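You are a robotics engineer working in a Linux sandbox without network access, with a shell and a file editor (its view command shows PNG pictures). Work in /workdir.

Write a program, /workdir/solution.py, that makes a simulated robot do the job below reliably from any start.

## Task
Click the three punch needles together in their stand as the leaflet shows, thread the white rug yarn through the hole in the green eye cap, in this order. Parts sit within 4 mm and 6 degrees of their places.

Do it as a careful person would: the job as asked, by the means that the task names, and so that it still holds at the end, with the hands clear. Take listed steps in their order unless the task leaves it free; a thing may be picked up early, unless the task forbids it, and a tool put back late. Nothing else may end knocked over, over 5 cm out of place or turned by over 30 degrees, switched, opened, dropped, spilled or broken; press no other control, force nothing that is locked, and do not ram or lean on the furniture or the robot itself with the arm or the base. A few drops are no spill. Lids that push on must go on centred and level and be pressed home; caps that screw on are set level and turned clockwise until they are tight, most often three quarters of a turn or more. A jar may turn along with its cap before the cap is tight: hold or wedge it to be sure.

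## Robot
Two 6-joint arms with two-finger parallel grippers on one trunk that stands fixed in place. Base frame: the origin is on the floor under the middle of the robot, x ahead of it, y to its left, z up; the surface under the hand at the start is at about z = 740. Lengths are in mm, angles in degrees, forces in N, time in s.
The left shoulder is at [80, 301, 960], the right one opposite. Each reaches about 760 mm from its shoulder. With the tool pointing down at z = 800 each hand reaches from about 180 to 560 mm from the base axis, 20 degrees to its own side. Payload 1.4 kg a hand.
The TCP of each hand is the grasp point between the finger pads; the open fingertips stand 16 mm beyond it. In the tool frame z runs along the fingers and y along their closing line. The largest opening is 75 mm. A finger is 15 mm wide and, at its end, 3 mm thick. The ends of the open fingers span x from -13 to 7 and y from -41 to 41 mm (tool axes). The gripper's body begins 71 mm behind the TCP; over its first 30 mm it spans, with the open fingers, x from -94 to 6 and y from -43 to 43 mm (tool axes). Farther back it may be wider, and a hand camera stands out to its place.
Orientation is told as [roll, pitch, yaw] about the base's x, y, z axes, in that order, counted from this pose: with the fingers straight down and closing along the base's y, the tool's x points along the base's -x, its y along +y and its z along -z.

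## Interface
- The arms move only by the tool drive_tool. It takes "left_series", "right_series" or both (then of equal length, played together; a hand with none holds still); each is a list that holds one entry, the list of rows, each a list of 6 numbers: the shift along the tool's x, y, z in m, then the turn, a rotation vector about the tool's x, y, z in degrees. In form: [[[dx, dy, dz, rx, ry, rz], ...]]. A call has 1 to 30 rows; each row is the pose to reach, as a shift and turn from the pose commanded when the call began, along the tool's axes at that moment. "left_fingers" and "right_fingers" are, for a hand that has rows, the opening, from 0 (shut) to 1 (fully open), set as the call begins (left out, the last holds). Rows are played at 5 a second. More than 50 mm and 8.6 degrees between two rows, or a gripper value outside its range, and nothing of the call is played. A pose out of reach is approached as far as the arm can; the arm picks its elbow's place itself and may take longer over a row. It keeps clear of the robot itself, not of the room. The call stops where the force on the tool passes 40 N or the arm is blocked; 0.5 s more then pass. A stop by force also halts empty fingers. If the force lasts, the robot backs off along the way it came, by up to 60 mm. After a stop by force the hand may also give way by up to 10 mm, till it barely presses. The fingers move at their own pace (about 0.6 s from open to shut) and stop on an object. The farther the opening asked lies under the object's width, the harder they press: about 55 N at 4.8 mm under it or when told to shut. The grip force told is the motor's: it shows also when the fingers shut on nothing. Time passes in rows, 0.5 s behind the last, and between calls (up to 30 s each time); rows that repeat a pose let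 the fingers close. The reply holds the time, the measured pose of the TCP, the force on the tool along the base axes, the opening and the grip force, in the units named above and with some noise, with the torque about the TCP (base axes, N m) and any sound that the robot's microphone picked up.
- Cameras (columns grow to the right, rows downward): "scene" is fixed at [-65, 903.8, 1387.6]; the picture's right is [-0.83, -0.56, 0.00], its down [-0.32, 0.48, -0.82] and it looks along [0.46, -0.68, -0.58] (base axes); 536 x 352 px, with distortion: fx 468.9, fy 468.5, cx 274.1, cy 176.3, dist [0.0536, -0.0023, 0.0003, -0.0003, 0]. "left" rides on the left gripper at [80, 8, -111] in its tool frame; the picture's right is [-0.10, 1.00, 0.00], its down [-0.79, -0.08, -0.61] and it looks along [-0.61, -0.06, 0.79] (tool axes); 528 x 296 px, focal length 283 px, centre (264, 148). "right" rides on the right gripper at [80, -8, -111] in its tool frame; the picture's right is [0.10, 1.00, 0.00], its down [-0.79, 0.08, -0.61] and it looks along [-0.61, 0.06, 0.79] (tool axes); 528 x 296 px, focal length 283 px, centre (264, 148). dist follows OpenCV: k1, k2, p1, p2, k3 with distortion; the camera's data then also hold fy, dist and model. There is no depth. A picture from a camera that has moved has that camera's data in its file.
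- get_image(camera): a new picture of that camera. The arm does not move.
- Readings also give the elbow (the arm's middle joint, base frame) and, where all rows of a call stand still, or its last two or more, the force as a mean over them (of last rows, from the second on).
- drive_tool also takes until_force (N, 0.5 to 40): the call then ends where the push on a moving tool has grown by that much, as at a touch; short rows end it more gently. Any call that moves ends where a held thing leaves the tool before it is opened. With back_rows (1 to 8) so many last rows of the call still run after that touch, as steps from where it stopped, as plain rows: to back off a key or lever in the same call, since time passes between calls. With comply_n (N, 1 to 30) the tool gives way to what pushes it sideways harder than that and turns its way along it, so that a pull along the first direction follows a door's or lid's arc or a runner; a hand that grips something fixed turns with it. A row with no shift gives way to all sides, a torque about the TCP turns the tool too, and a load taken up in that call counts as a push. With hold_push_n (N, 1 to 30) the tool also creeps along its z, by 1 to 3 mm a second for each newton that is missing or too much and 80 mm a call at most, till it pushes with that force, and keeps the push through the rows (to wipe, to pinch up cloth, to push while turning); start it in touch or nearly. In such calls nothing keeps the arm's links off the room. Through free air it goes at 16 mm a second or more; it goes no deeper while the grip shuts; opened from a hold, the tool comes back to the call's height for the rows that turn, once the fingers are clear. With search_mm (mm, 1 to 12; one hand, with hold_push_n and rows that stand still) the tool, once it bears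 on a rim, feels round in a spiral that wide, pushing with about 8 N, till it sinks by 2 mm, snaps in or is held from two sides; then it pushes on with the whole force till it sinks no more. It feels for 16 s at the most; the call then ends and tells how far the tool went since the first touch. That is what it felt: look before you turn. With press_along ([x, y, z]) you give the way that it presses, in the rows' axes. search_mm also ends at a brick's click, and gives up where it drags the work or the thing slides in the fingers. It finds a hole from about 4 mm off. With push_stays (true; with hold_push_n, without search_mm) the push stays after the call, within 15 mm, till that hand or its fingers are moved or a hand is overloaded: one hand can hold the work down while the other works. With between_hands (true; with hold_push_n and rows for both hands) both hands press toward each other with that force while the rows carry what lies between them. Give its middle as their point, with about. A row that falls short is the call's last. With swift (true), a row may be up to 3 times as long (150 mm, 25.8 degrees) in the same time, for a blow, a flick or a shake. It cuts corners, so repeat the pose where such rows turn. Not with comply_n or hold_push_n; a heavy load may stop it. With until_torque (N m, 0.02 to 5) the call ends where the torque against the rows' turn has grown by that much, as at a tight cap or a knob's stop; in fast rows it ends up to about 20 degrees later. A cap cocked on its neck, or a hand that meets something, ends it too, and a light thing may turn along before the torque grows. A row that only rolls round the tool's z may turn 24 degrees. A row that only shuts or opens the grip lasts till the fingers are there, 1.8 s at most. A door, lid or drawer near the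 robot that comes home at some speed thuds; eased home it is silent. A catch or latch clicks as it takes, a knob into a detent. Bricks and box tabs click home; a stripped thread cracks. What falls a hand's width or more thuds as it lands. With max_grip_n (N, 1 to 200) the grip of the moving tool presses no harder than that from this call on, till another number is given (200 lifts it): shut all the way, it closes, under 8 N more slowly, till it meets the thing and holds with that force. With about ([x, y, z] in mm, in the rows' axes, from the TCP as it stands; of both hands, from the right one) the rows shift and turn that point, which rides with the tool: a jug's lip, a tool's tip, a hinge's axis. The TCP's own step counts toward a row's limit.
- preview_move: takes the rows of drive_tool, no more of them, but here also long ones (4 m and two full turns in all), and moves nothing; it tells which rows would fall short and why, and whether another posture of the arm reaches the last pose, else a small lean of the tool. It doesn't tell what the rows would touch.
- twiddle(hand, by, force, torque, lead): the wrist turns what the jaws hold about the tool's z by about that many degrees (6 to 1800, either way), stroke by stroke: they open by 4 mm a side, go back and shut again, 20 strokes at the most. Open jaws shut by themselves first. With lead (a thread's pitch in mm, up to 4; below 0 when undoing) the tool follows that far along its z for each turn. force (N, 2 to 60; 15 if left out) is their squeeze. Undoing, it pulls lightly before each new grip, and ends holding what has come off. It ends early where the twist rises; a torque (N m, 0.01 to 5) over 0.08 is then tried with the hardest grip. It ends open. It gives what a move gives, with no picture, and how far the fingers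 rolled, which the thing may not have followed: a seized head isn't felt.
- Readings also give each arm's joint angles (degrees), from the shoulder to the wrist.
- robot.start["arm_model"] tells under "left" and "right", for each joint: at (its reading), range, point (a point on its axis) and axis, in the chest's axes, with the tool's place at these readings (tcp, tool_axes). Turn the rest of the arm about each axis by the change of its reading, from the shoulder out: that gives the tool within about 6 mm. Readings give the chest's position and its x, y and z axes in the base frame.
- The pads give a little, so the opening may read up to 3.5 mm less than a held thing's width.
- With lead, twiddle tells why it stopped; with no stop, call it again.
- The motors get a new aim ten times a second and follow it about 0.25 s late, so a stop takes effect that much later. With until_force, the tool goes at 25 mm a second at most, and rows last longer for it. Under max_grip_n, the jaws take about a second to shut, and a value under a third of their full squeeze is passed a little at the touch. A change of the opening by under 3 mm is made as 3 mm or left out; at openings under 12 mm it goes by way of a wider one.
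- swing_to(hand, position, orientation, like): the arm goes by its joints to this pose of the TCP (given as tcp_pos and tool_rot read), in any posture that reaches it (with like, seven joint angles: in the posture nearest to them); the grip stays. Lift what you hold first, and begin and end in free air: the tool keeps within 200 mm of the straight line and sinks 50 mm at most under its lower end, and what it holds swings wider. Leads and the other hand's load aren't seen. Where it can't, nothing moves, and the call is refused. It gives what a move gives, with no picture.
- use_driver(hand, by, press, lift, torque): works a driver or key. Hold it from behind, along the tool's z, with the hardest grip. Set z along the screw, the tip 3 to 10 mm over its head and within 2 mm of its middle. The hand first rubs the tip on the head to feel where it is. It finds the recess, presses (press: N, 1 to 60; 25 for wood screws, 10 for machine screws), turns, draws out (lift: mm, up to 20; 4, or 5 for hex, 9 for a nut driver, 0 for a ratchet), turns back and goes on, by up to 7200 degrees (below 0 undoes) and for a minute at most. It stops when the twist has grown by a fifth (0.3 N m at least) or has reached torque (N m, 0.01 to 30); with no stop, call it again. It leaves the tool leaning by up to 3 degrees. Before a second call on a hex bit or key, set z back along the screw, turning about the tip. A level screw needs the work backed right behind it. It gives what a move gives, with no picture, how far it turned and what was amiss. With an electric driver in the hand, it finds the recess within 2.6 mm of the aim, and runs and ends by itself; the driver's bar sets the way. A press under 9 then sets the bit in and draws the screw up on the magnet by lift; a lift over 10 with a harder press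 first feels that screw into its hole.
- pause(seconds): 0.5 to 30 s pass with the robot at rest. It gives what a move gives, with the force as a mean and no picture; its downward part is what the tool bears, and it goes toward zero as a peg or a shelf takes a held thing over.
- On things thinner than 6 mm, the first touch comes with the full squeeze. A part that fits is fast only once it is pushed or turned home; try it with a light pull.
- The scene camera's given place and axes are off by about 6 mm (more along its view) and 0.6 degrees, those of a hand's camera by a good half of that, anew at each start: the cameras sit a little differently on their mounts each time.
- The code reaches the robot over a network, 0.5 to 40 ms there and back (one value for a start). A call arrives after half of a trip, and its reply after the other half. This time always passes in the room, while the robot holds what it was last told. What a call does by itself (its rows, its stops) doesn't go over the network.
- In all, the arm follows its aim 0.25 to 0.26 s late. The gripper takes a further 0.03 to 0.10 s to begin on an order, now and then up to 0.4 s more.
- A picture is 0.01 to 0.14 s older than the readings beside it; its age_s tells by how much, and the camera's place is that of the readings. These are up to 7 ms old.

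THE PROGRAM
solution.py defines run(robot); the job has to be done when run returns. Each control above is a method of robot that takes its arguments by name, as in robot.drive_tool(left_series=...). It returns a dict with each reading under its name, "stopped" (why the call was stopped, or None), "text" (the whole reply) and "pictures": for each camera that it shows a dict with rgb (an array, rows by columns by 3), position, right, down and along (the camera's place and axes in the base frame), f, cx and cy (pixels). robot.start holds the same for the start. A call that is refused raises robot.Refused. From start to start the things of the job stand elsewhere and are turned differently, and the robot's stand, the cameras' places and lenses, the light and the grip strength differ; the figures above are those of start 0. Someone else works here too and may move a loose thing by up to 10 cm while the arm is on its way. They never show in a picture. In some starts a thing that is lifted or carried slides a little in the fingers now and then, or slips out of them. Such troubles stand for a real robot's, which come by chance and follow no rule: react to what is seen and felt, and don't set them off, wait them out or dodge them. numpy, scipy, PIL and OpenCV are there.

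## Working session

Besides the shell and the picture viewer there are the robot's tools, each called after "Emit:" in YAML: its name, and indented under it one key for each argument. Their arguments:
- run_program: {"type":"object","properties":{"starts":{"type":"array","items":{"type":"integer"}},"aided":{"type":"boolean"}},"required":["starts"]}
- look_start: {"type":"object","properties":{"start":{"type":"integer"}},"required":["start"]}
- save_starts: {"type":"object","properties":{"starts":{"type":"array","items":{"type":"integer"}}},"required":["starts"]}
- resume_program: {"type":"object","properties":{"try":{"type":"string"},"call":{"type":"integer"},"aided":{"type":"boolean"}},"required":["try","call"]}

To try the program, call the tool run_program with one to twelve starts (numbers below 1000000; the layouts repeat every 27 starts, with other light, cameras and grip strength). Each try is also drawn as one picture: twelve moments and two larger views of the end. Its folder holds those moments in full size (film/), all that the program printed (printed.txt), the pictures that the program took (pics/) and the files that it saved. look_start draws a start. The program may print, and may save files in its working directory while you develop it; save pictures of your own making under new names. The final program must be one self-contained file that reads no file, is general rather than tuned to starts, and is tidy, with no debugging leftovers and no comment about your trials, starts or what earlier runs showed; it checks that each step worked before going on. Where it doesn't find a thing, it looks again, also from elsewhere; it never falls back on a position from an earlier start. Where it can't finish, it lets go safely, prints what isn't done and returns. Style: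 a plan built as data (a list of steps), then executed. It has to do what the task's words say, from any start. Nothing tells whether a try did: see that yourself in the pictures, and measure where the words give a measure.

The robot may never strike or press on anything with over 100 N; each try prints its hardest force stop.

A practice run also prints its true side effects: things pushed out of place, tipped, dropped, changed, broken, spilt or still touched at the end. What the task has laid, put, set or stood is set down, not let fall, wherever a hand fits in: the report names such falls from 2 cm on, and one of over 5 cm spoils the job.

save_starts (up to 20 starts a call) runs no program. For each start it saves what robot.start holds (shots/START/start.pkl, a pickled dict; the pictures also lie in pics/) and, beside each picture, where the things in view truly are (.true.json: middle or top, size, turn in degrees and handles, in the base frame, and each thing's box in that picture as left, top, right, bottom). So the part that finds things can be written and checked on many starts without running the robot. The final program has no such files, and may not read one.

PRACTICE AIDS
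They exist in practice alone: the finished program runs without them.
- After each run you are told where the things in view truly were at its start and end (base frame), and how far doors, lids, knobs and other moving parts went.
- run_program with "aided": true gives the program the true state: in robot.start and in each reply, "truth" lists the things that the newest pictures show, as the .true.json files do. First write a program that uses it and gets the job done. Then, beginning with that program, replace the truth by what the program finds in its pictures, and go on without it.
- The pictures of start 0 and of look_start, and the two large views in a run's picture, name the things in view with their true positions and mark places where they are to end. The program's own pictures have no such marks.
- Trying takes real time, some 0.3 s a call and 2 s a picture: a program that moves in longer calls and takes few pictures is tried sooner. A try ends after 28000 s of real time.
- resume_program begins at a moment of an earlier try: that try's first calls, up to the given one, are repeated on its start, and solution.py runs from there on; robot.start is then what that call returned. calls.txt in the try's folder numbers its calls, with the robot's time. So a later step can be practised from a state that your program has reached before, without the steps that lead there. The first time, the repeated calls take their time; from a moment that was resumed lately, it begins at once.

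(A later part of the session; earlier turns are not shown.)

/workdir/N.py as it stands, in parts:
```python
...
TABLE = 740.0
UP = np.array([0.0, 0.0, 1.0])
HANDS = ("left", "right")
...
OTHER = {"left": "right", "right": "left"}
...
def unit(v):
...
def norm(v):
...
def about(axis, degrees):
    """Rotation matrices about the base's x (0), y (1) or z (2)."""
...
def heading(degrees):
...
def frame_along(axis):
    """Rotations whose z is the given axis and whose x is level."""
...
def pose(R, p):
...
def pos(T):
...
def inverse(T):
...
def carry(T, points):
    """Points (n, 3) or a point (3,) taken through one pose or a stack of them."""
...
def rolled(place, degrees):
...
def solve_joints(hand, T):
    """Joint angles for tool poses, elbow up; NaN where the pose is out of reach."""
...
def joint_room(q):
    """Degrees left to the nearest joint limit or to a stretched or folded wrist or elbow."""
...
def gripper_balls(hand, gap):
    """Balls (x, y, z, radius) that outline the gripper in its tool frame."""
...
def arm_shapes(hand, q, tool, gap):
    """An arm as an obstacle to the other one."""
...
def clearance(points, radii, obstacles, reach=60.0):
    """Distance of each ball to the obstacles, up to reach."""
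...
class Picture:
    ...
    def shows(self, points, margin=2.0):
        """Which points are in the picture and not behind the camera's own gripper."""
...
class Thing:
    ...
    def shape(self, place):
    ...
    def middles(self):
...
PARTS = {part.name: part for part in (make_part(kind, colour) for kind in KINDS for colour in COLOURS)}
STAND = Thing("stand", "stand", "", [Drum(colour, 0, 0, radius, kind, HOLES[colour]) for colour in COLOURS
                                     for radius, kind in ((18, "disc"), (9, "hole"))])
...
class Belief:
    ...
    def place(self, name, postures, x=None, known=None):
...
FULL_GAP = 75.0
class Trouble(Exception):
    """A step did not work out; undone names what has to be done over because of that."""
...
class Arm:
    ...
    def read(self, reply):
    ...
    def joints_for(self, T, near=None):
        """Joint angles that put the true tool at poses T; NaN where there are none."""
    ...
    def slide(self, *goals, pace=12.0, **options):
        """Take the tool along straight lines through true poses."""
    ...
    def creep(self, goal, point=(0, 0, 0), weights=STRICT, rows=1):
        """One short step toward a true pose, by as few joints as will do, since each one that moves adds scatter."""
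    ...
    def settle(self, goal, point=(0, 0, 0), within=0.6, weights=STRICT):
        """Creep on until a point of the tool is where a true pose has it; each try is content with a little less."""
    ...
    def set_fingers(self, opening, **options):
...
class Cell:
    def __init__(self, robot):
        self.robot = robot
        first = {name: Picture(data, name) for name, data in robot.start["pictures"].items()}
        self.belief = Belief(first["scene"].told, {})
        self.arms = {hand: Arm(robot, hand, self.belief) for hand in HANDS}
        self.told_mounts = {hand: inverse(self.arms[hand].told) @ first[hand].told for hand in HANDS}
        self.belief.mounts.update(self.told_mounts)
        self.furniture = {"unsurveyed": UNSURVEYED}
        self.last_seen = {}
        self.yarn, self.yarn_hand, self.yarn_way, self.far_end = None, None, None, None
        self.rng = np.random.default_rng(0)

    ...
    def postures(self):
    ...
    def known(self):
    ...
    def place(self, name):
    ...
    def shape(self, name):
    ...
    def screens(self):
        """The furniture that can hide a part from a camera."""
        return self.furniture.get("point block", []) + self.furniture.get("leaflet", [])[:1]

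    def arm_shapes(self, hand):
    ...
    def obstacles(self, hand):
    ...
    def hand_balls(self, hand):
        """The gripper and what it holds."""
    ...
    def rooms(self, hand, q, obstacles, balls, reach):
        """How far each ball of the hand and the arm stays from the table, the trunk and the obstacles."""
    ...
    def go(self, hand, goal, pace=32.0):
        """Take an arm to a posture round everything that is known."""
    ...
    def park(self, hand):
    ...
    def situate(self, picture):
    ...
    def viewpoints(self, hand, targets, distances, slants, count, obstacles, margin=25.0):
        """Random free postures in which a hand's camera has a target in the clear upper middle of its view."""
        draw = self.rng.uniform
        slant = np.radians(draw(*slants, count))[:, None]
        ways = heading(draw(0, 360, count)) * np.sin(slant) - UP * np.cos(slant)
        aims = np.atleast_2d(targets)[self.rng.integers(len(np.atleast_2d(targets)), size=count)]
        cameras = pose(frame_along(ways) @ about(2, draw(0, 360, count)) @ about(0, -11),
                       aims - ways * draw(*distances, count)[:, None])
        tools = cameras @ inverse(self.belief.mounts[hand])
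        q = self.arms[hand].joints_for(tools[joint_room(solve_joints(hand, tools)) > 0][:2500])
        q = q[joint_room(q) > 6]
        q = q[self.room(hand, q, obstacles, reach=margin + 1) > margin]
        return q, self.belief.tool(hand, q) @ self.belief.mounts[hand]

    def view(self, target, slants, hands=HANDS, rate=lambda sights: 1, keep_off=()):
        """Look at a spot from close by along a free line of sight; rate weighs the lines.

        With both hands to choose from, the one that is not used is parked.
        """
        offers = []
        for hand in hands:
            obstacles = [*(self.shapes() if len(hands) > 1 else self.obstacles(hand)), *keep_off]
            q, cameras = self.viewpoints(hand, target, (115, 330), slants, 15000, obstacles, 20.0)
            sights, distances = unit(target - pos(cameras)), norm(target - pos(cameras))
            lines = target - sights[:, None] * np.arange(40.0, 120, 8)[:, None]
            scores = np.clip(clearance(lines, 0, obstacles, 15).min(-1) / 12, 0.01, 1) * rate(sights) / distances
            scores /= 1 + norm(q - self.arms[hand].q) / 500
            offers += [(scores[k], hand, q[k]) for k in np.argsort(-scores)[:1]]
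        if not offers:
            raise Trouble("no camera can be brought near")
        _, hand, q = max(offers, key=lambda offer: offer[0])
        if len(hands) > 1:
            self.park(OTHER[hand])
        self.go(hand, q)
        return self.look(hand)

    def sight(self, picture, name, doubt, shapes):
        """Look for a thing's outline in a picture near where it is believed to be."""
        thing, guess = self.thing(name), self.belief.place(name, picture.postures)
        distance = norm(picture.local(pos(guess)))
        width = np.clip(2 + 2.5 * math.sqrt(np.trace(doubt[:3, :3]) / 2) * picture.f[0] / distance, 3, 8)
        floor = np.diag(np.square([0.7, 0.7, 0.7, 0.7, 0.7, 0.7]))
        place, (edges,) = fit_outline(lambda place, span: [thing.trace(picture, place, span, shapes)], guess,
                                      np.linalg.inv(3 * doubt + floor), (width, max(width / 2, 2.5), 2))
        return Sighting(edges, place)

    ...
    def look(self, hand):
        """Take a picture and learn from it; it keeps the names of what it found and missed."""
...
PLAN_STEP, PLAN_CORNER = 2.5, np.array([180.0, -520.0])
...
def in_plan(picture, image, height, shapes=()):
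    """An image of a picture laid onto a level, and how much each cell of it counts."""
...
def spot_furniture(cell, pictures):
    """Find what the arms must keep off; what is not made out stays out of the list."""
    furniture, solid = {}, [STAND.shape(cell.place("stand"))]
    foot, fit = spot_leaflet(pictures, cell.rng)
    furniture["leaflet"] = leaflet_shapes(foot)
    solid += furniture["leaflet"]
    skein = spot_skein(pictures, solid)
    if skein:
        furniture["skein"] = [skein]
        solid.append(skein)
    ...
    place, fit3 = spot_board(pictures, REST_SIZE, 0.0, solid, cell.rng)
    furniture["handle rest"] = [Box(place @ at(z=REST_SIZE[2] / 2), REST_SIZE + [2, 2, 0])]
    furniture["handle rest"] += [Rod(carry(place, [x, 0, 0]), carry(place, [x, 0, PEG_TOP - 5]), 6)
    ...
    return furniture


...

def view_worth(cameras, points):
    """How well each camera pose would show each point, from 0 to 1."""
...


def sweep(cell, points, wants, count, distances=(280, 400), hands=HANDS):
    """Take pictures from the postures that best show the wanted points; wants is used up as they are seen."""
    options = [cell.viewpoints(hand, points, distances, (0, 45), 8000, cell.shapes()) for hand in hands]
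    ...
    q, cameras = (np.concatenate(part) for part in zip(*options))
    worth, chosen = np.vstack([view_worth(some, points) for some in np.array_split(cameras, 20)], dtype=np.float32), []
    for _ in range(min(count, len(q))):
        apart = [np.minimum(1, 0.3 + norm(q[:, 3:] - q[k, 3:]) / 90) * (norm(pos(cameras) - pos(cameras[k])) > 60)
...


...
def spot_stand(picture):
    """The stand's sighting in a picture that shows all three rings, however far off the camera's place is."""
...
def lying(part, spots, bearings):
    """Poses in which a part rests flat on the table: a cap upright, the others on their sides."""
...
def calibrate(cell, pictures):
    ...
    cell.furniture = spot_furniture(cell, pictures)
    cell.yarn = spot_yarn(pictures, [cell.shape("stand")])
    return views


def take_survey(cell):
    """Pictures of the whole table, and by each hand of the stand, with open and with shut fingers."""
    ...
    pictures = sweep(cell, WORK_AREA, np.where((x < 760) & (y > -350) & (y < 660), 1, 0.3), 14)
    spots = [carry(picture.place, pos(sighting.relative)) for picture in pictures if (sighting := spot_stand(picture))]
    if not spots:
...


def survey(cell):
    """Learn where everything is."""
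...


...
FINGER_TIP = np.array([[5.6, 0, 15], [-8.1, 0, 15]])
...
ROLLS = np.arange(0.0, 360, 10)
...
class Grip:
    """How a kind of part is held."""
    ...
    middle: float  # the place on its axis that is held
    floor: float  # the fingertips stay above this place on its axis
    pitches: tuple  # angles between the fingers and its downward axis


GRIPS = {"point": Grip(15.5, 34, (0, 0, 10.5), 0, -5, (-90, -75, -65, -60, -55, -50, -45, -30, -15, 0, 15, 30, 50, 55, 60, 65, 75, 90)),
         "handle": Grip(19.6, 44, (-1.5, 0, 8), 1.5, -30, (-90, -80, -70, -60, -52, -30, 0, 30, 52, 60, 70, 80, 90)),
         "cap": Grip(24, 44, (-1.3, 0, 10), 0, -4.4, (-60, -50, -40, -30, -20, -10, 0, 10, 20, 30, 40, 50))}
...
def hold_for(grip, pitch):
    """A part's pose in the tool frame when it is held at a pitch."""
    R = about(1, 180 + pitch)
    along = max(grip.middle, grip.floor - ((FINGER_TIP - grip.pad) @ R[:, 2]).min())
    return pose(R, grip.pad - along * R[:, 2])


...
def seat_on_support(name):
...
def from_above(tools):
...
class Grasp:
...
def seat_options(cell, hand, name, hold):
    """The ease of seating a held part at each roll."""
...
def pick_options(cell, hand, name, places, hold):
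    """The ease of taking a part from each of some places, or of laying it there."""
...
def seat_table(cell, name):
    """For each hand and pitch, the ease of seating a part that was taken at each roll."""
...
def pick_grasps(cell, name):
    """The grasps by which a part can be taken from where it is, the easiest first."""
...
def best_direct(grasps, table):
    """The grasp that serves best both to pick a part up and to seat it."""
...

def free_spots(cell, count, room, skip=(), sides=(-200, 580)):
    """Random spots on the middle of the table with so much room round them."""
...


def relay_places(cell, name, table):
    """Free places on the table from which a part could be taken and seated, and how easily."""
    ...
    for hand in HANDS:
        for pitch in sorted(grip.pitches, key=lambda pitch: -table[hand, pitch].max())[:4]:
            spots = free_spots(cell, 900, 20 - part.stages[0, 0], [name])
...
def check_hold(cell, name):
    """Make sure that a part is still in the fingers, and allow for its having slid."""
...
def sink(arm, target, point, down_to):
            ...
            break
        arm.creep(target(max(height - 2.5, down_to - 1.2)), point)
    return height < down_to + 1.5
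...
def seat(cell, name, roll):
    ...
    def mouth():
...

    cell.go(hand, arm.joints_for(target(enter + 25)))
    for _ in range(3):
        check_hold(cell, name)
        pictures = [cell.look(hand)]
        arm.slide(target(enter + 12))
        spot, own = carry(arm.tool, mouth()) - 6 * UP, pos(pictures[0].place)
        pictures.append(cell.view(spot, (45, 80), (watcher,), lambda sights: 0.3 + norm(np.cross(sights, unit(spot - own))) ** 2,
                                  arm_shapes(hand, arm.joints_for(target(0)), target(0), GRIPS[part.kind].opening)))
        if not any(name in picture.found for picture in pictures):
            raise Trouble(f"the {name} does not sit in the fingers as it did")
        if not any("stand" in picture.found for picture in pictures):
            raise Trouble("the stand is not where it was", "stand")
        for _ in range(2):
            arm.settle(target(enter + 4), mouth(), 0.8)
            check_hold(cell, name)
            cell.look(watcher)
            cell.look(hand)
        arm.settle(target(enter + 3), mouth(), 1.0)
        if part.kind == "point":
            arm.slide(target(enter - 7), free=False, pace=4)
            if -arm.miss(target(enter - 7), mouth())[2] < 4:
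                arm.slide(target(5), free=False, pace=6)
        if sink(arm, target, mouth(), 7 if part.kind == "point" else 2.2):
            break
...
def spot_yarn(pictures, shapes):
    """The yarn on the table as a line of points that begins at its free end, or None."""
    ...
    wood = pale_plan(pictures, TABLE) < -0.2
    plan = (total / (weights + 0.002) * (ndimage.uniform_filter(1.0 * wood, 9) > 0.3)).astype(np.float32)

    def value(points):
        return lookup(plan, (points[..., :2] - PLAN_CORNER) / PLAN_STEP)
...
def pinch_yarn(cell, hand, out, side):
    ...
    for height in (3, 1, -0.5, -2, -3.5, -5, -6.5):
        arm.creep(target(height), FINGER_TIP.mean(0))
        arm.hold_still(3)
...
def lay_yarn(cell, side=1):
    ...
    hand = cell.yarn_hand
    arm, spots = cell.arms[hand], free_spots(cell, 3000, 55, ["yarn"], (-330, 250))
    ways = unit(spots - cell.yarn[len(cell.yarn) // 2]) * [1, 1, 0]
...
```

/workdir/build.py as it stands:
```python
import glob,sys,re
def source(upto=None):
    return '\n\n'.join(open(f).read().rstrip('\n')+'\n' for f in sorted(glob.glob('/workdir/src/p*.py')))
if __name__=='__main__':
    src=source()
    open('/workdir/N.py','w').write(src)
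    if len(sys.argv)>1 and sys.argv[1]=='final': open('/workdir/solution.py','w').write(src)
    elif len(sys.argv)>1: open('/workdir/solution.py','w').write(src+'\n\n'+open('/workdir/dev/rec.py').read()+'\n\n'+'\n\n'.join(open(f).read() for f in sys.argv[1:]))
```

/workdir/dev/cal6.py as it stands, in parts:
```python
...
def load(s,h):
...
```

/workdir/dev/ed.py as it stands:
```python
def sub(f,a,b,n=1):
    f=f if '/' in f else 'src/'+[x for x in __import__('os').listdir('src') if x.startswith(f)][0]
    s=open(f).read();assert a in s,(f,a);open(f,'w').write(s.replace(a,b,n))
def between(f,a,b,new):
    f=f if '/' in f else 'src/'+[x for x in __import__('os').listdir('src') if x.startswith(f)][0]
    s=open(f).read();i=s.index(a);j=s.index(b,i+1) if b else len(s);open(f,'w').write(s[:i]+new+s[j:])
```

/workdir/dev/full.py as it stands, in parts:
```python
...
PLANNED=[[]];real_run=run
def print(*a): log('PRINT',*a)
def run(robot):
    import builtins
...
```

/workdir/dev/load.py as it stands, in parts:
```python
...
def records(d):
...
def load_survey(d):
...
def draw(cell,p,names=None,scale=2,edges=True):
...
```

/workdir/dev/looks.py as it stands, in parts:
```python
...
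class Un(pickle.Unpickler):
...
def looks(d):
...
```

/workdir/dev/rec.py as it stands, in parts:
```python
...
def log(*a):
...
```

View /workdir/v/m.png

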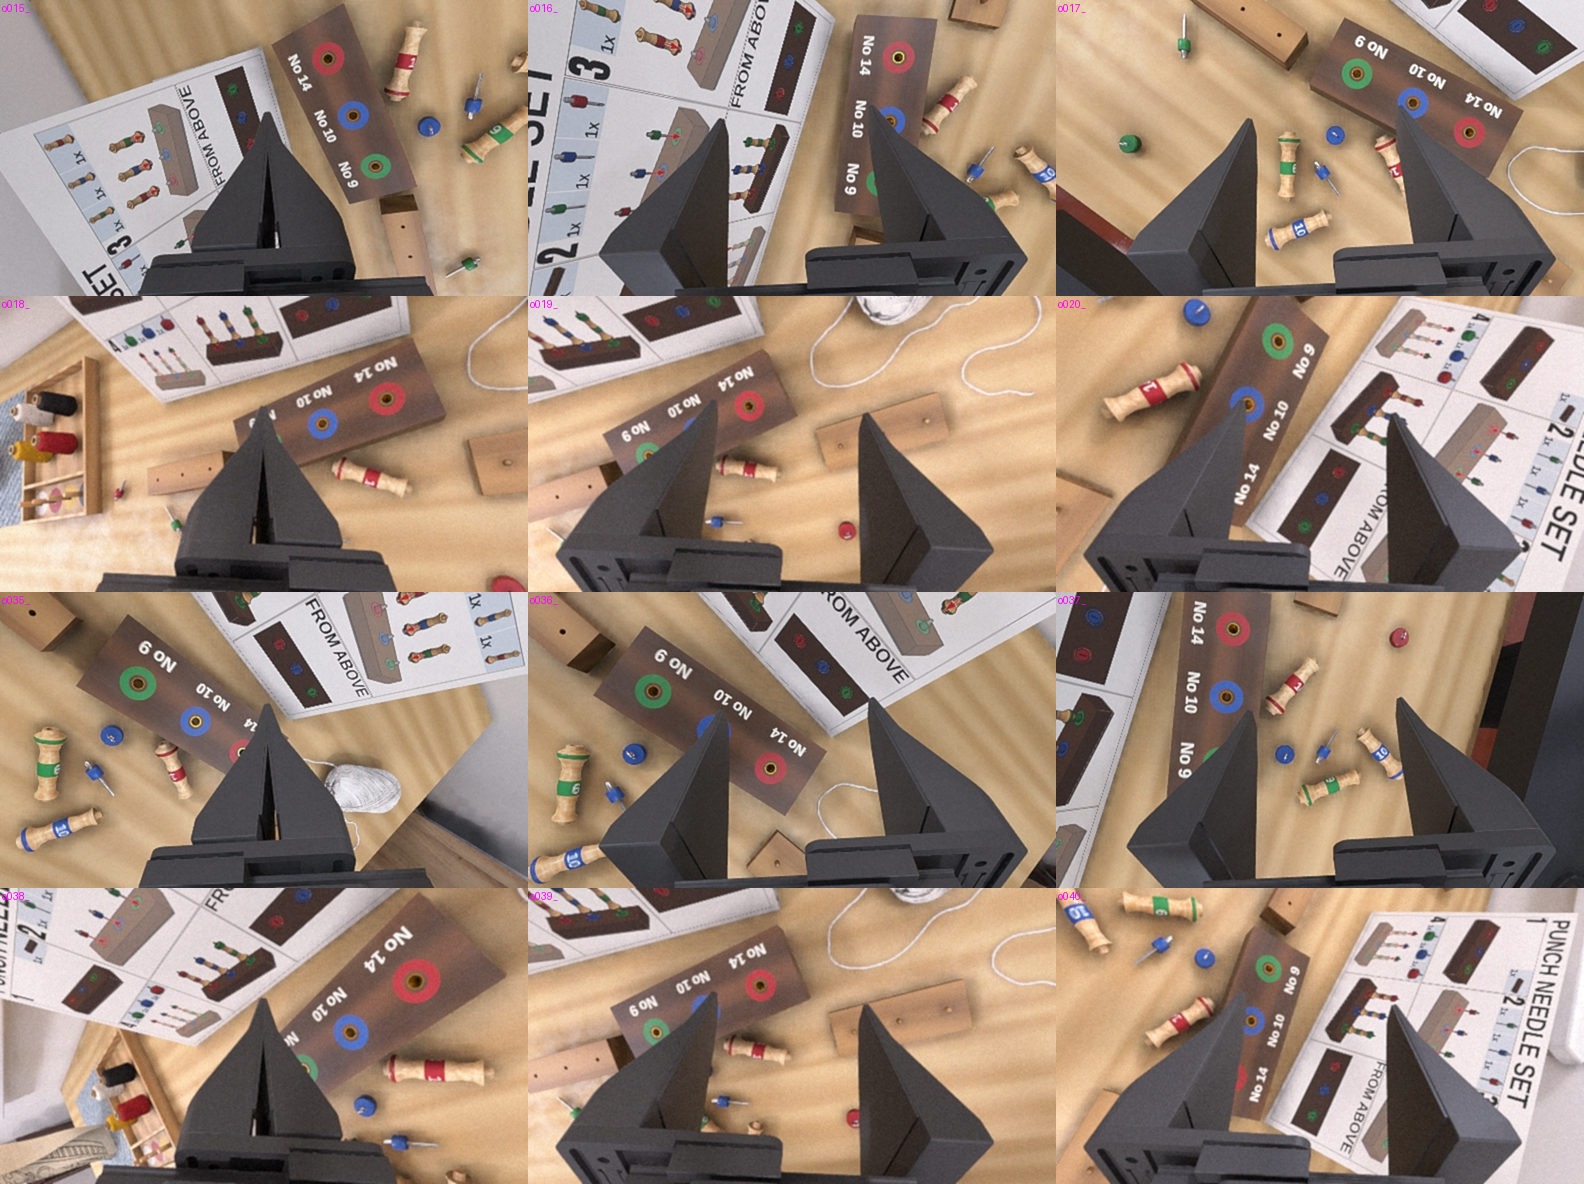

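```bash
cd /workdir && export OMP_NUM_THREADS=1 OPENBLAS_NUM_THREADS=1 && cat > dev/ck.py <<'E'
from looks import *
import glob,plot,os
def ck(d,n=None):
    fs=sorted(glob.glob(f'/workdir/runs/{d}/ck_*.pkl'));f=fs[0] if n is None else [x for x in fs if int(x[-8:-4])<=n][-1]
    return Un(open(f,'rb')).load()[1]
def plan_image(cell,pics,s=None):
    for p in pics: cell.situate(p)
    tot=w=0
    for p in pics:
        im,k=in_plan(p,p.rgb,TABLE+5);k=k**3;tot=tot+im*k[...,None];w=w+k[...,None]
    im=cv2.resize((tot/(w+1e-9)).clip(0,255).astype(np.uint8)[...,::-1],None,fx=1.5,fy=1.5)
    px=lambda P:np.round(((np.asarray(P)[...,:2]-PLAN_CORNER)/PLAN_STEP+.5)*1.5).astype(np.int32)
    for n,shapes in list(cell.furniture.items())+[('stand',[cell.shape('stand')])]:
        for b in shapes:
            if isinstance(b,Box): cv2.polylines(im,[cv2.convexHull(px(carry(b.place,np.array(list(itertools.product((-.5,.5),repeat=3)))*b.size)))],True,{'leaflet':(255,0,0),'skein':(0,0,255),'point block':(0,160,0),'handle rest':(255,0,255)}.get(n,(0,255,255)),1)
    for n in cell.known():
        if n in PARTS: cv2.circle(im,tuple(px(pos(cell.place(n)))),9,(0,0,0),1)
    if cell.yarn is not None: cv2.polylines(im,[px(cell.yarn)],False,(0,0,255),1);cv2.circle(im,tuple(px(cell.yarn[0])),4,(255,0,0),1)
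    im=np.ascontiguousarray(np.rot90(im[:,::1][::-1],1)[:, :])
    if s is not None: cv2.putText(im,str(s),(5,20),0,.7,(0,0,255),2)
    return im
E
python3 - <<'E'
import sys;sys.path.insert(0,'dev')
from ck import *
ims=[]
for d in ('029_start0','029_start18'):
    cell=ck(d);_,pics=load_survey(d);ims.append(plan_image(cell,pics,d))
cv2.imwrite('v/m.png',np.hstack(ims))
R=list(records('029_start18'))
for i,(n,kw,r) in enumerate(R):
    if r.get('stopped'): print(i,n,{k:(np.round(v,3).tolist()[0][:2] if 'series' in k else v) for k,v in kw.items()},r['text'][:700]);print(R[i-1][2]['text'][:600])
E
grep -n -B8 "stopped short" runs/029_start18/log.txt | cut -c1-150 | head -20
```

```text
311 drive_tool {'right_series': [[0.001, -0.0, 0.005, 0.343, -0.143, -0.094]]} time: 525.5
left_tcp_pos: [188.0, 485.8, 991.1]
left_tool_rot: [-0.4, -10.2, 56.0]
left_ft_force: [0.6, -0.2, 0.1]
left_ft_torque: [0.01, -0.03, 0.01]
left_finger_gap: 33.8
left_grasp_force: 0.0
left_joint angles: [-55.8, -9.9, 0.0, 110.2, 69.6, 89.6, 0.2]
left_elbow: [46.3, 279.0, 1220.0]
right_tcp_pos: [357.4, 107.9, 759.0]
right_tool_rot: [1.4, -15.4, 120.8]
right_ft_force: [-0.6, 0.2, 0.7]
right_ft_torque: [-0.01, -0.01, 0.0]
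right_finger_gap: 14.8
right_grasp_force: 50.3
right_joint angles: [53.5, 64.7, 0.0, 54.7, 55.8, 75.3, -66.9]
right_elbow: [214.0, -92.0, 1073.1]
right joints allow a turn about the tool's z of: [190.0, -50.0]
chest position: [0.0, -0.1, 960.0]
chest axes: [[1.0, 0.
time: 524.5
left_tcp_pos: [187.6, 485.8, 991.1]
left_tool_rot: [-0.4, -10.1, 56.0]
left_ft_force: [1.5, 2.0, 0.0]
left_ft_torque: [0.02, -0.06, 0.06]
left_finger_gap: 33.8
left_grasp_force: 0.2
left_joint angles: [-55.8, -9.9, 0.0, 110.2, 69.6, 89.7, 0.2]
left_elbow: [46.3, 279.0, 1220.0]
right_tcp_pos: [358.3, 105.5, 762.1]
right_tool_rot: [1.9, -15.1, 120.5]
right_ft_force: [-0.3, 0.0, 1.1]
right_ft_torque: [-0.03, 0.07, -0.03]
right_finger_gap: 14.8
right_grasp_force: 50.0
right_joint angles: [53.4, 64.9, 0.0, 53.7, 57.3, 75.4, -66.9]
right_elbow: [215.0, -91.9, 1072.1]
right joints allow a
226-    >close_on blue point right p-75 r90 s0.03 [call 292]
227-      fingers r 34 -> 34.6 f [ 1.  -0.6  0.6]
228-      look 85 r found 5 missed [] blue point: 57/68 moved 0.4 err [-0.5  0.8  0.4] tilt 90/90 yaw -73 z 748
229-      look 86 r found 4 missed [] blue point: 42/66 moved 0.1 err [-0.5  0.9  0.4] tilt 90/90 yaw -73 z 748
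230-      fingers r 0 -> 14.8 f [-3.1 -4.4  0.3]
231-    look 87 r found 5 missed [] blue point: 22/42 moved 0.7 err [ 0.2  0.1 -0. ] tilt 91/90 yaw -72 z 796
232-  >lay_down blue point [call 306]
233-    look 88 r found 4 missed ['blue cap'] blue point: 26/40 moved 0.6 err [-0.7  0.5  0.7] tilt 89/88 yaw 31 z 796
234:    TROUBLE the right arm stopped short: stopped in row 1 (right hand): the force on the tool passed its limit at 40 N (the reading
235:  TROUBLE the right arm stopped short: stopped in row 1 (right hand): the force on the tool passed its limit at 40 N (the reading
236:PRINT Could not put the blue point in its place: the right arm stopped short: stopped in row 1 (right hand): the force on the tool passed its limi
```

View /workdir/v/m.png

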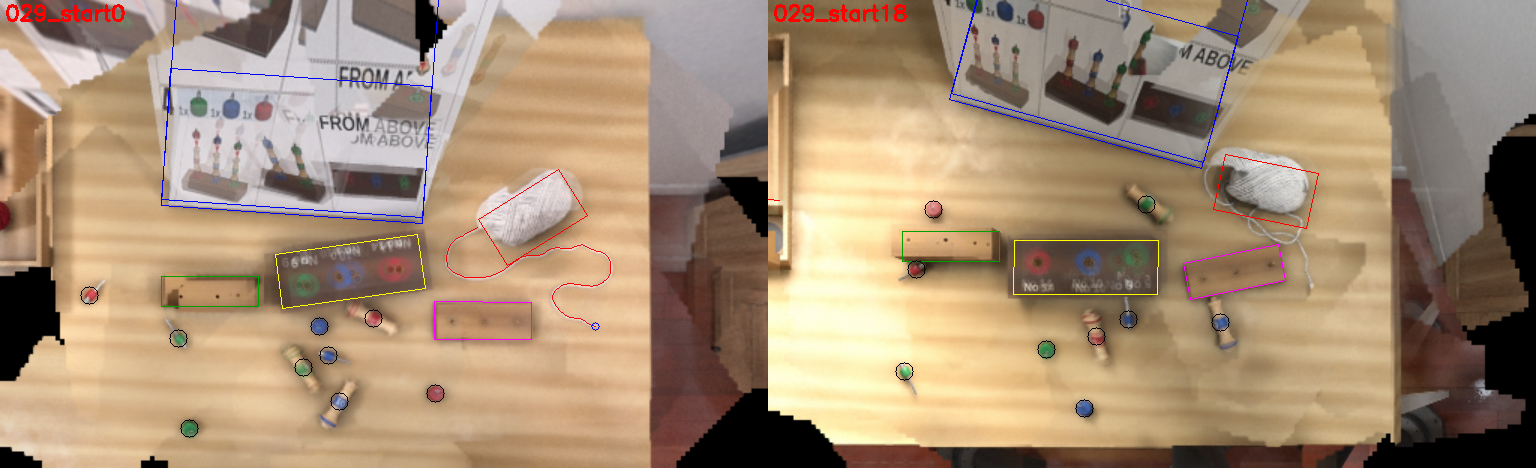

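```bash
cd /workdir && export OMP_NUM_THREADS=1 OPENBLAS_NUM_THREADS=1 && python3 - <<'E'
import sys;sys.path.insert(0,'dev')
from ck import *
R=list(records('029_start18'));print(R[311][2]['stopped']);print(R[311][2]['text'][-900:])
cell=ck('029_start18');name='blue point'
t=seat_table(cell,name);print({k:round(v.max(),2) for k,v in t.items() if v.max()>0})
for hand in HANDS:
  for pitch in (-60,-55,-50,-45,50):
    hold=hold_for(GRIPS['point'],pitch);tools=rolled(cell.place('stand')@seat_on_support(name),ROLLS)@inverse(hold)
    q=cell.arms[hand].joints_for(from_above(tools));jr=joint_room(q).min(0);k=jr.argmax();balls=gripper_balls(hand,34)
    r=cell.rooms(hand,q[0,k],[cell.shape('stand')],balls,21)
    print(hand,pitch,'joint room',jr.max().round(1),(jr>2).sum(),'room',r.min().round(1),r.argmin(),len(r),balls[min(r.argmin(),len(balls)-1)],seat_options(cell,hand,name,hold).max().round(2))
E
```

```text
stopped in row 1 (right hand): the force on the tool passed its limit at 40 N (the readings are from after the stop); the commanded pose is now the measured one
 991.1]
left_tool_rot: [-0.4, -10.2, 56.0]
left_ft_force: [0.6, -0.2, 0.1]
left_ft_torque: [0.01, -0.03, 0.01]
left_finger_gap: 33.8
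left_grasp_force: 0.0
left_joint angles: [-55.8, -9.9, 0.0, 110.2, 69.6, 89.6, 0.2]
left_elbow: [46.3, 279.0, 1220.0]
right_tcp_pos: [357.4, 107.9, 759.0]
right_tool_rot: [1.4, -15.4, 120.8]
right_ft_force: [-0.6, 0.2, 0.7]
right_ft_torque: [-0.01, -0.01, 0.0]
right_finger_gap: 14.8
right_grasp_force: 50.3
right_joint angles: [53.5, 64.7, 0.0, 54.7, 55.8, 75.3, -66.9]
right_elbow: [214.0, -92.0, 1073.1]
right joints allow a turn about the tool's z of: [190.0, -50.0]
chest position: [0.0, -0.1, 960.0]
chest axes: [[1.0, 0.0, 0.0], [0.0, 1.0, 0.0], [0.0, 0.0, 1.0]]
stops so far: 1, the hardest at 40 N
stopped in row 1 (right hand): the force on the tool passed its limit at 40 N (the readings are from after the stop); the commanded pose is now the measured one
{('left', -30): np.float64(0.88), ('left', -15): np.float64(0.93), ('left', 0): np.float64(0.9), ('left', 15): np.float64(1.0), ('left', 30): np.float64(1.0), ('left', 50): np.float64(1.0), ('left', 55): np.float64(1.0), ('left', 60): np.float64(1.0), ('left', 65): np.float64(0.82), ('right', 55): np.float64(0.73), ('right', 60): np.float64(1.0), ('right', 65): np.float64(0.81)}
left -60 joint room 23.4 6 room -22.2 164 212 [-82.  10. -74.  13.] 0.0
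left -55 joint room 28.3 6 room -20.2 164 212 [-82.  10. -74.  13.] 0.0
left -50 joint room 30.0 6 room -10.5 166 212 [-82.  31. -74.  13.] 0.0
left -45 joint room 28.3 7 room -4.4 134 212 [-94.  17. -62.   0.] 0.0
left 50 joint room 50.9 17 room 1.7 11 212 [ 5.8 19.6 15.2  0. ] 1.0
right -60 joint room -29.3 0 room -18.8 160 212 [-82. -31. -74.  13.] 0.0
right -55 joint room -26.0 0 room -16.7 160 212 [-82. -31. -74.  13.] 0.0
right -50 joint room -24.8 0 room 1.6 3 212 [-8.3 19.6 15.2  0. ] 0.0
right -45 joint room -32.3 0 room -4.3 132 212 [-94. -17. -62.   0.] 0.0
right 50 joint room -99.0 0 room nan 0 212 [ -8.3 -17.   15.2   0. ] 0.0
```

```bash
cd /workdir && export OMP_NUM_THREADS=1 OPENBLAS_NUM_THREADS=1 && python3 - <<'E'
import sys;sys.path.insert(0,'dev')
from ck import *
cell=ck('029_start18')
for name in ('blue point','blue handle','blue cap'):
  part=PARTS[name];grip=GRIPS[part.kind];o=name
  for pitch in grip.pitches:
    spots=free_spots(cell,900,20-part.stages[0,0],[name]);rolls=cell.rng.choice(ROLLS if part.kind=='cap' else [90,270],len(spots))
    P=rolled(lying(part,spots,cell.rng.uniform(0,360,len(spots))),rolls);s=pick_options(cell,'left',name,P,hold_for(grip,pitch))
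    o+=f' | {pitch}: {s.max():.2f} {(s>.3).mean():.2f}'
  print(o,len(spots))
print(cell.yarn[::25].round())
t=seat_table(cell,'blue point');p,s=relay_places(cell,'blue point',t);print(len(s),s.max())
E
```

```text
blue point | -90: 1.00 0.27 | -75: 1.00 0.22 | -65: 1.00 0.23 | -60: 0.87 0.23 | -55: 0.66 0.14 | -50: 0.50 0.17 | -45: 0.42 0.10 | -30: 0.00 0.00 | -15: 0.00 0.00 | 0: 0.00 0.00 | 15: 0.00 0.00 | 30: 0.00 0.00 | 50: 0.00 0.00 | 55: 0.00 0.00 | 60: 0.00 0.00 | 65: 0.00 0.00 | 75: 1.00 0.23 | 90: 1.00 0.24 262
blue handle | -90: 1.00 0.22 | -80: 1.00 0.26 | -70: 1.00 0.19 | -60: 1.00 0.21 | -52: 1.00 0.18 | -30: 0.00 0.00 | 0: 0.00 0.00 | 30: 0.00 0.00 | 52: 0.75 0.08 | 60: 1.00 0.11 | 70: 1.00 0.17 | 80: 1.00 0.21 | 90: 1.00 0.26 262
blue cap | -60: 0.00 0.00 | -50: 0.00 0.00 | -40: 0.71 0.15 | -30: 1.00 0.26 | -20: 1.00 0.34 | -10: 1.00 0.40 | 0: 1.00 0.43 | 10: 1.00 0.46 | 20: 1.00 0.42 | 30: 1.00 0.38 | 40: 1.00 0.38 | 50: 0.22 0.00 472
[[ 625. 1746.  742.]
 [ 625. 1646.  742.]
 [ 625. 1546.  742.]
 [ 625. 1446.  742.]
 [ 625. 1346.  742.]
 [ 625. 1246.  742.]
 [ 625. 1146.  742.]
 [ 625. 1046.  742.]
 [ 625.  946.  742.]
 [ 625.  846.  742.]
 [ 624.  746.  742.]]
1986 0.0
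```

```bash
cd /workdir && export OMP_NUM_THREADS=1 OPENBLAS_NUM_THREADS=1 && python3 - <<'E'
import sys;sys.path.insert(0,'dev')
from ck import *
cell=ck('029_start18');name='blue point';part=PARTS[name];grip=GRIPS['point'];balls=gripper_balls('left',34)
for pitch in (-60,-50,-45,45,50,55,60,65,75):
    h=hold_for(grip,pitch)
    for roll in (90,270):
        T=rolled(lying(part,np.array([380.,330,0]),np.array(0.)),roll)@inverse(h)
        if T[2,2]<0:
            z=carry(T,balls[:,:3])[:,2]-balls[:,3]-TABLE;k=z.argmin();print(pitch,roll,'hold',pos(h).round(1),'lowest',z[k].round(2),balls[k])
E
git -C /workdir log 2>/dev/null | head -1; grep -n "GRIPS = " -A3 src_c3/p9*
```

```text
-60 90 hold [-3.7  0.  12.6] lowest 1.03 [  5.8 -17.   15.2   0. ]
-50 90 hold [-3.1  0.  13.1] lowest 0.67 [  5.8 -17.   15.2   0. ]
-45 90 hold [-2.8  0.  13.3] lowest 0.58 [  5.8 -17.   15.2   0. ]
45 270 hold [ 1.5  0.  12. ] lowest -7.2 [-94. -17. -62.   0.]
50 270 hold [ 1.7  0.  11.9] lowest -0.94 [ -8.3 -17.   15.2   0. ]
55 270 hold [ 1.8  0.  11.7] lowest -0.61 [ -8.3 -17.   15.2   0. ]
60 270 hold [ 1.8  0.  11.5] lowest -0.22 [ -8.3 -17.   15.2   0. ]
65 270 hold [ 1.8  0.  11.3] lowest 0.23 [ -8.3 -17.   15.2   0. ]
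75 270 hold [ 1.5  0.  10.9] lowest 1.31 [ -8.3 -17.   15.2   0. ]
18:GRIPS = {"point": Grip(15.5, 34, (0, 0, 10.5), 0, -5, (-65, -60, -55, -50, -45, -30, -15, 0, 15, 30, 50, 55, 60, 65)),
19-         "handle": Grip(19.6, 44, (-1.5, 0, 8), 1.5, -30, (-90, -80, -70, -60, -52, -30, 0, 30, 52, 60, 70, 80, 90)),
20-         "cap": Grip(24, 44, (-1.3, 0, 10), 0, -4.4, (-60, -50, -40, -30, -20, -10, 0, 10, 20, 30, 40, 50))}
21:PRESS_GRIPS = {"handle": Grip(10, 30, (-1.3, 0, 12), 41.5, 38.5, (-30, -20, -10, 0, 10, 20, 30)),
22-               "cap": replace(GRIPS["cap"], pitches=(-30, -20, -10, 0, 10, 20, 30))}
23-SEATED = {"point": 7, "handle": 52, "cap": 44.5}  # height of a part's origin over that of what it sits on
24-
```

```bash
cd /workdir && export OMP_NUM_THREADS=1 OPENBLAS_NUM_THREADS=1 && python3 - <<'E'
import sys;sys.path.insert(0,'dev')
from ck import *
for k,n,c,p,T in looks('029_start0'):
    if k in (46,65):
        cell=ck('029_start0');cell.belief=c.belief
        for h in HANDS: a=cell.arms[h];a.belief=c.belief;a.motor=p.postures[h];a.slack=0*a.slack
        target=pos(cell.place(n))-30*UP
        for slants,dist in (((45,80),(115,330)),((30,80),(115,420))):
            hand='right';count=15000;draw=cell.rng.uniform
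            slant = np.radians(draw(*slants, count))[:, None]
            ways = heading(draw(0, 360, count)) * np.sin(slant) - UP * np.cos(slant)
            cameras = pose(frame_along(ways) @ about(2, draw(0, 360, count)) @ about(0, -11),target - ways * draw(*dist, count)[:, None])
            tools = cameras @ inverse(cell.belief.mounts[hand]);q=solve_joints(hand,tools);ok=joint_room(q)>6;q=q[ok]
            r=cell.rooms(hand,q,cell.obstacles(hand),cell.hand_balls(hand),40)
            print(k,target.round(),ok.sum(),(r.min(-1)>20).sum(),np.bincount(r.argmin(-1)).argsort()[::-1][:4],r.shape,np.sort(r.min(-1))[::-1][:5],cell.arms['left'].q)
E
```

```text
46 [499. 178. 819.] 1813 1 [204 201 199 203] (1813, 212) [21.41 17.49 16.71 16.06 15.98] [  37.48   35.9   110.08   14.27  138.6  -113.26]
46 [499. 178. 819.] 1511 40 [201 204 199 202] (1511, 212) [40. 40. 40. 40. 40.] [  37.48   35.9   110.08   14.27  138.6  -113.26]
65 [506. 107. 816.] 2250 0 [204 205 199 201] (2250, 212) [9.34 7.33 7.15 6.41 5.28] [ 45.43  57.74  70.69  53.59 144.09 -85.48]
65 [506. 107. 816.] 1889 10 [204 201 199 205] (1889, 212) [40.   40.   29.21 28.52 28.5 ] [ 45.43  57.74  70.69  53.59 144.09 -85.48]
```

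```bash
cd /workdir && export OMP_NUM_THREADS=1 OPENBLAS_NUM_THREADS=1 && python3 - <<'E'
import sys;sys.path.insert(0,'dev')
from ed import *
between('p8_s','def view_worth','def sweep','''def view_worth(cameras, points, gap):
    """How well each camera pose would show each point past fingers with a gap, from 0 to 1."""
    local = carry(inverse(cameras), points)
    across, down = (np.moveaxis(local[..., :2] / np.maximum(local[..., 2:], 1), -1, 0))
    clear = (np.abs(across) < 0.88) & (down > -0.48) & (down < np.minimum(np.abs(np.abs(across) - gap / 290) - 0.18, 0.3))
    steep = (pos(cameras)[:, None, 2] - points[:, 2]) / norm(local)
    return clear * np.clip(380 / norm(local), 0, 1) ** 2 * np.clip(2.2 * steep - 0.9, 0, 1)


''')
sub('p8_s','''def sweep(cell, points, wants, count, distances=(280, 400), hands=HANDS):
    """Take pictures from the postures that best show the wanted points; wants is used up as they are seen."""''','''def sweep(cell, points, wants, count, distances=(280, 400), hands=HANDS, together=False):
    """Take pictures from the postures that best show the wanted points, bit by bit or all together."""''')
sub('p8_s','''    worth, chosen = np.vstack([view_worth(some, points) for some in np.array_split(cameras, 20)], dtype=np.float32), []
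''','''    gap, chosen = max(cell.arms[hand].gap for hand in hands), []
    worth = np.vstack([view_worth(some, points, gap) for some in np.array_split(cameras, 20)], dtype=np.float32)
    if together:
        worth *= np.mean(worth > 0, 1, keepdims=True) ** 6
''')
between('p8_s','    spots = [carry(picture.place, pos(sighting','def survey','''    seen = [(sighting.hits, picture.place @ sighting.relative) for picture in pictures if (sighting := spot_stand(picture))]
    if not seen:
        raise Trouble("the stand is not to be found")
    rings = STAND.middles()[::2, None] + 35 * heading(np.arange(0, 360, 60))
    rings = carry(max(seen, key=lambda pair: pair[0])[1], rings.reshape(-1, 3))
    for hand, opening in itertools.product(sorted(HANDS, key=lambda hand: hand != pictures[-1].camera), (0, FULL_GAP)):
        cell.arms[hand].set_fingers(opening)
        pictures += sweep(cell, rings, np.ones(len(rings)), 2, (260, 450), (hand,), together=True)
    return pictures


''')
sub('p9','''    floor: float  # the fingertips stay above this place on its axis
''','''    floor: float  # the fingertips stay above this place on its axis
    depth: float  # and reach at most so far past the axis when it lies on the table
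''')
sub('p9','Grip(15.5, 34, (0, 0, 10.5), 0, -5, (','Grip(15.5, 34, (-1.3, 0, 10.5), 0, -5, 6.1, (')
sub('p9','Grip(19.6, 44, (-1.5, 0, 8), 1.5, -30, (','Grip(19.6, 44, (-1.5, 0, 8), 1.5, -30, 10, (')
sub('p9','Grip(24, 44, (-1.3, 0, 10), 0, -4.4, (','Grip(24, 44, (-1.3, 0, 10), 0, -4.4, 20, (')
sub('p9','Grip(10, 30, (-1.3, 0, 12), 41.5, 38.5, (','Grip(10, 30, (-1.3, 0, 12), 41.5, 38.5, 20, (')
sub('p9','''    along = max(grip.middle, grip.floor - ((FINGER_TIP - grip.pad) @ R[:, 2]).min())
    return pose(R, grip.pad - along * R[:, 2])''','''    corners, past = FINGER_TIP - grip.pad, R[:, 0] * np.sign(R[2, 0]) * (abs(pitch) >= 45)
    along = max(grip.middle, grip.floor - (corners @ R[:, 2]).min())
    return pose(R, grip.pad - along * R[:, 2] + max(0, (corners @ past).max() - grip.depth) * past)''')
sub('p9','''        for pitch in sorted(grip.pitches, key=lambda pitch: -table[hand, pitch].max())[:4]:''','''        pitches = [pitch for pitch in grip.pitches if (abs(pitch) >= 45) != (part.kind == "cap")]
        for pitch in sorted(pitches, key=lambda pitch: -table[hand, pitch].max())[:4]:''')
sub('p7','''                       aims - ways * draw(*distances, count)[:, None])''','''                       aims - ways * np.exp(draw(*np.log(distances), count))[:, None])''')
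sub('p7','> 0][:2500])','> 0][:4000])')
between('p7','    def view(self','    def sight(','''    def best_view(self, target, slants, hands, rate, keep_off=()):
        """The hand and posture that best show a spot from close by along a free line of sight, or None."""
        offers = []
        for hand in hands:
            obstacles = [*(self.shapes() if len(hands) > 1 else self.obstacles(hand)), *keep_off]
            q, cameras = self.viewpoints(hand, target, (115, 430), slants, 30000, obstacles, 20.0)
            sights, distances = unit(target - pos(cameras)), norm(target - pos(cameras))
            lines = target - sights[:, None] * np.geomspace(35, 170, 12)[:, None]
            scores = np.clip(clearance(lines, 0, obstacles, 15).min(-1) / 12, 0.01, 1) * rate(sights) / distances
            scores /= 1 + norm(q - self.arms[hand].q) / 500
            offers += [(scores[k], hand, q[k]) for k in np.argsort(-scores)[:1]]
        return max(offers, key=lambda offer: offer[0])[1:] if offers else None

    def view(self, target, slants, hands=HANDS, rate=lambda sights: 1):
        """Look at a spot; rate weighs the lines of sight. With both hands to choose from, the other one is parked."""
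        best = self.best_view(target, slants, hands, rate) or self.best_view(target, (0, 80), hands, rate)
        if best is None:
            raise Trouble("no camera can be brought near")
        hand, q = best
        if len(hands) > 1:
            self.park(OTHER[hand])
        self.go(hand, q)
        return self.look(hand)

''')
between('pa','    cell.go(hand, arm.joints_for(target(enter + 25)))','        arm.settle(target(enter + 3)','''    cell.go(hand, arm.joints_for(target(enter + 25)))
    for _ in range(3):
        check_hold(cell, name)
        pictures = [cell.look(hand)]
        arm.slide(target(enter + 12))
        spot, own = carry(arm.tool, mouth()) - 6 * UP, pos(pictures[0].place)
        lowered = arm_shapes(hand, arm.joints_for(target(0)), target(0), GRIPS[part.kind].opening)
        eyes = [hand]
        if part.kind != "point" or not {name, "stand"} <= set(pictures[0].found):
            if best := cell.best_view(spot, (35, 80), (watcher,), lambda sights: 0.3 + norm(np.cross(sights, unit(spot - own))) ** 2, lowered):
                cell.go(*best)
                eyes.insert(0, watcher)
        pictures += [cell.look(eye) for eye in eyes]
        if not any(name in picture.found for picture in pictures):
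            raise Trouble(f"the {name} does not sit in the fingers as it did")
        if all("stand" in picture.missed for picture in pictures):
            raise Trouble("the stand is not where it was", "stand")
        for _ in range(2):
            arm.settle(target(enter + 4), mouth(), 0.8)
            check_hold(cell, name)
            for eye in eyes:
                cell.look(eye)
''')
sub('pa','arm.creep(target(max(height - 2.5, down_to - 1.2)), point)','arm.creep(target(max(height - 2.5, down_to - 1.2)), point, rows=3)')
sub('pb','''    plan = (total / (weights + 0.002) * (ndimage.uniform_filter(1.0 * wood, 9) > 0.3)).astype(np.float32)
''','''    plan = (total / (weights + 0.002) * (ndimage.uniform_filter(1.0 * wood, 9) > 0.3)).astype(np.float32)
    plan = np.pad(plan[1:-1, 1:-1], 1)
''')
sub('pc','arm.creep(target(height), FINGER_TIP.mean(0))','arm.creep(target(height), FINGER_TIP.mean(0), rows=3)')
s=open('dev/full.py').read()
s=s.replace("def print(*a): log('PRINT',*a)","def print(*a):\n    if not a[0].startswith('Not done'): log('PRINT',*a)")
open('dev/full.py','w').write(s)
E
python3 build.py dev/trace.py dev/full.py && python3 - <<'E'
import sys;sys.path.insert(0,'dev')
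from ck import *
cell=ck('029_start18');_,pics=load_survey('029_start18')
for p in pics: cell.situate(p)
cell.yarn=spot_yarn(pics,[cell.shape('stand')]);im=plan_image(cell,pics)
k=int(np.argmax([p.shows(np.array([520.,-100,742]))/norm(p.local(np.array([520.,-100,742]))) for p in pics]));p=pics[k]
big=cv2.resize(p.rgb.astype(np.uint8)[...,::-1],None,fx=1.58,fy=1.58)[:im.shape[0]]
cv2.imwrite('v/m.png',np.hstack([im[:len(big)],big]))
t=seat_table(cell,'blue point');p,s=relay_places(cell,'blue point',t);print(len(s),s.max(),best_direct(pick_grasps(cell,'blue point'),t))
E
```

```text
1888 1.1999999999999997 Grasp(hand='left', pitch=-75, roll=np.float64(90.0), score=np.float64(0.0))
```

View /workdir/v/m.png

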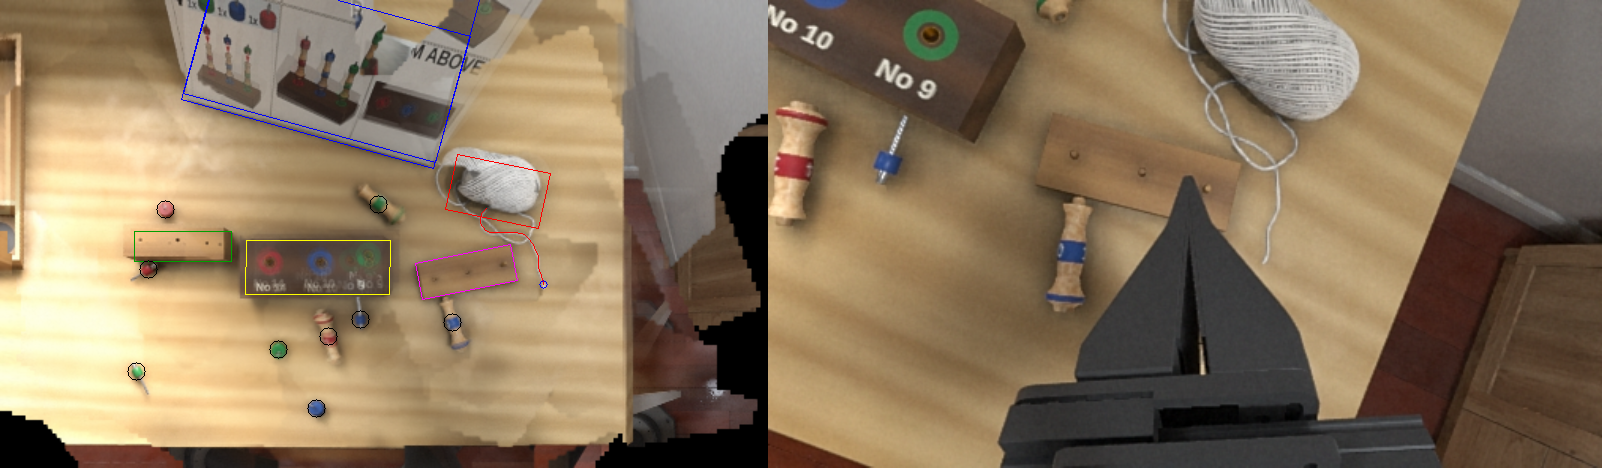

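```bash
cd /workdir && export OMP_NUM_THREADS=1 OPENBLAS_NUM_THREADS=1 && python3 - <<'E'
import sys;sys.path.insert(0,'dev')
from ed import *
between('p9','def free_spots','def relay_places','''def free_spots(cell, count, room, skip=()):
    """Random spots on the table, among the things of the job, with so much room round them."""
    spots = cell.rng.uniform(*cell.span, (count, 3)) * [1, 1, 0] + (TABLE + 8) * UP
    return spots[clearance(spots, 0, cell.shapes(skip), room + 1) > room]


''')
sub('pc','free_spots(cell, 3000, 55, ["yarn"], (-330, 250))','free_spots(cell, 4000, 55, ["yarn"])')
sub('p8_s','''    cell.yarn = spot_yarn(pictures, [cell.shape("stand")])
    return views
''','''    cell.yarn = spot_yarn(pictures, [cell.shape("stand")])
    spots = [pos(cell.place(name)) for name in cell.known()] + [pos(shapes[0].place) for shapes in cell.furniture.values()]
    cell.span = np.minimum(np.min(spots, 0) + [25, 0, 0], pos(stand) - [110, 200, 0]), np.minimum(np.max(spots, 0), [620, 620, TABLE])
    return views
''')
sub('p8_s','np.minimum(np.max(spots, 0), [620, 620, TABLE])','np.minimum(np.max(spots, 0), 620)')
sub('p9','''    spots = cell.rng.uniform(*cell.span, (count, 3)) * [1, 1, 0] + (TABLE + 8) * UP''','''    low, high = cell.span
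    spots = np.column_stack([cell.rng.uniform(low[:2], high[:2], (count, 2)), np.full(count, TABLE + 8)])''')
sub('p7','self.last_seen = {}','self.last_seen, self.span = {}, None')
E
python3 build.py dev/trace.py dev/full.py
```

```text
(no output)
```

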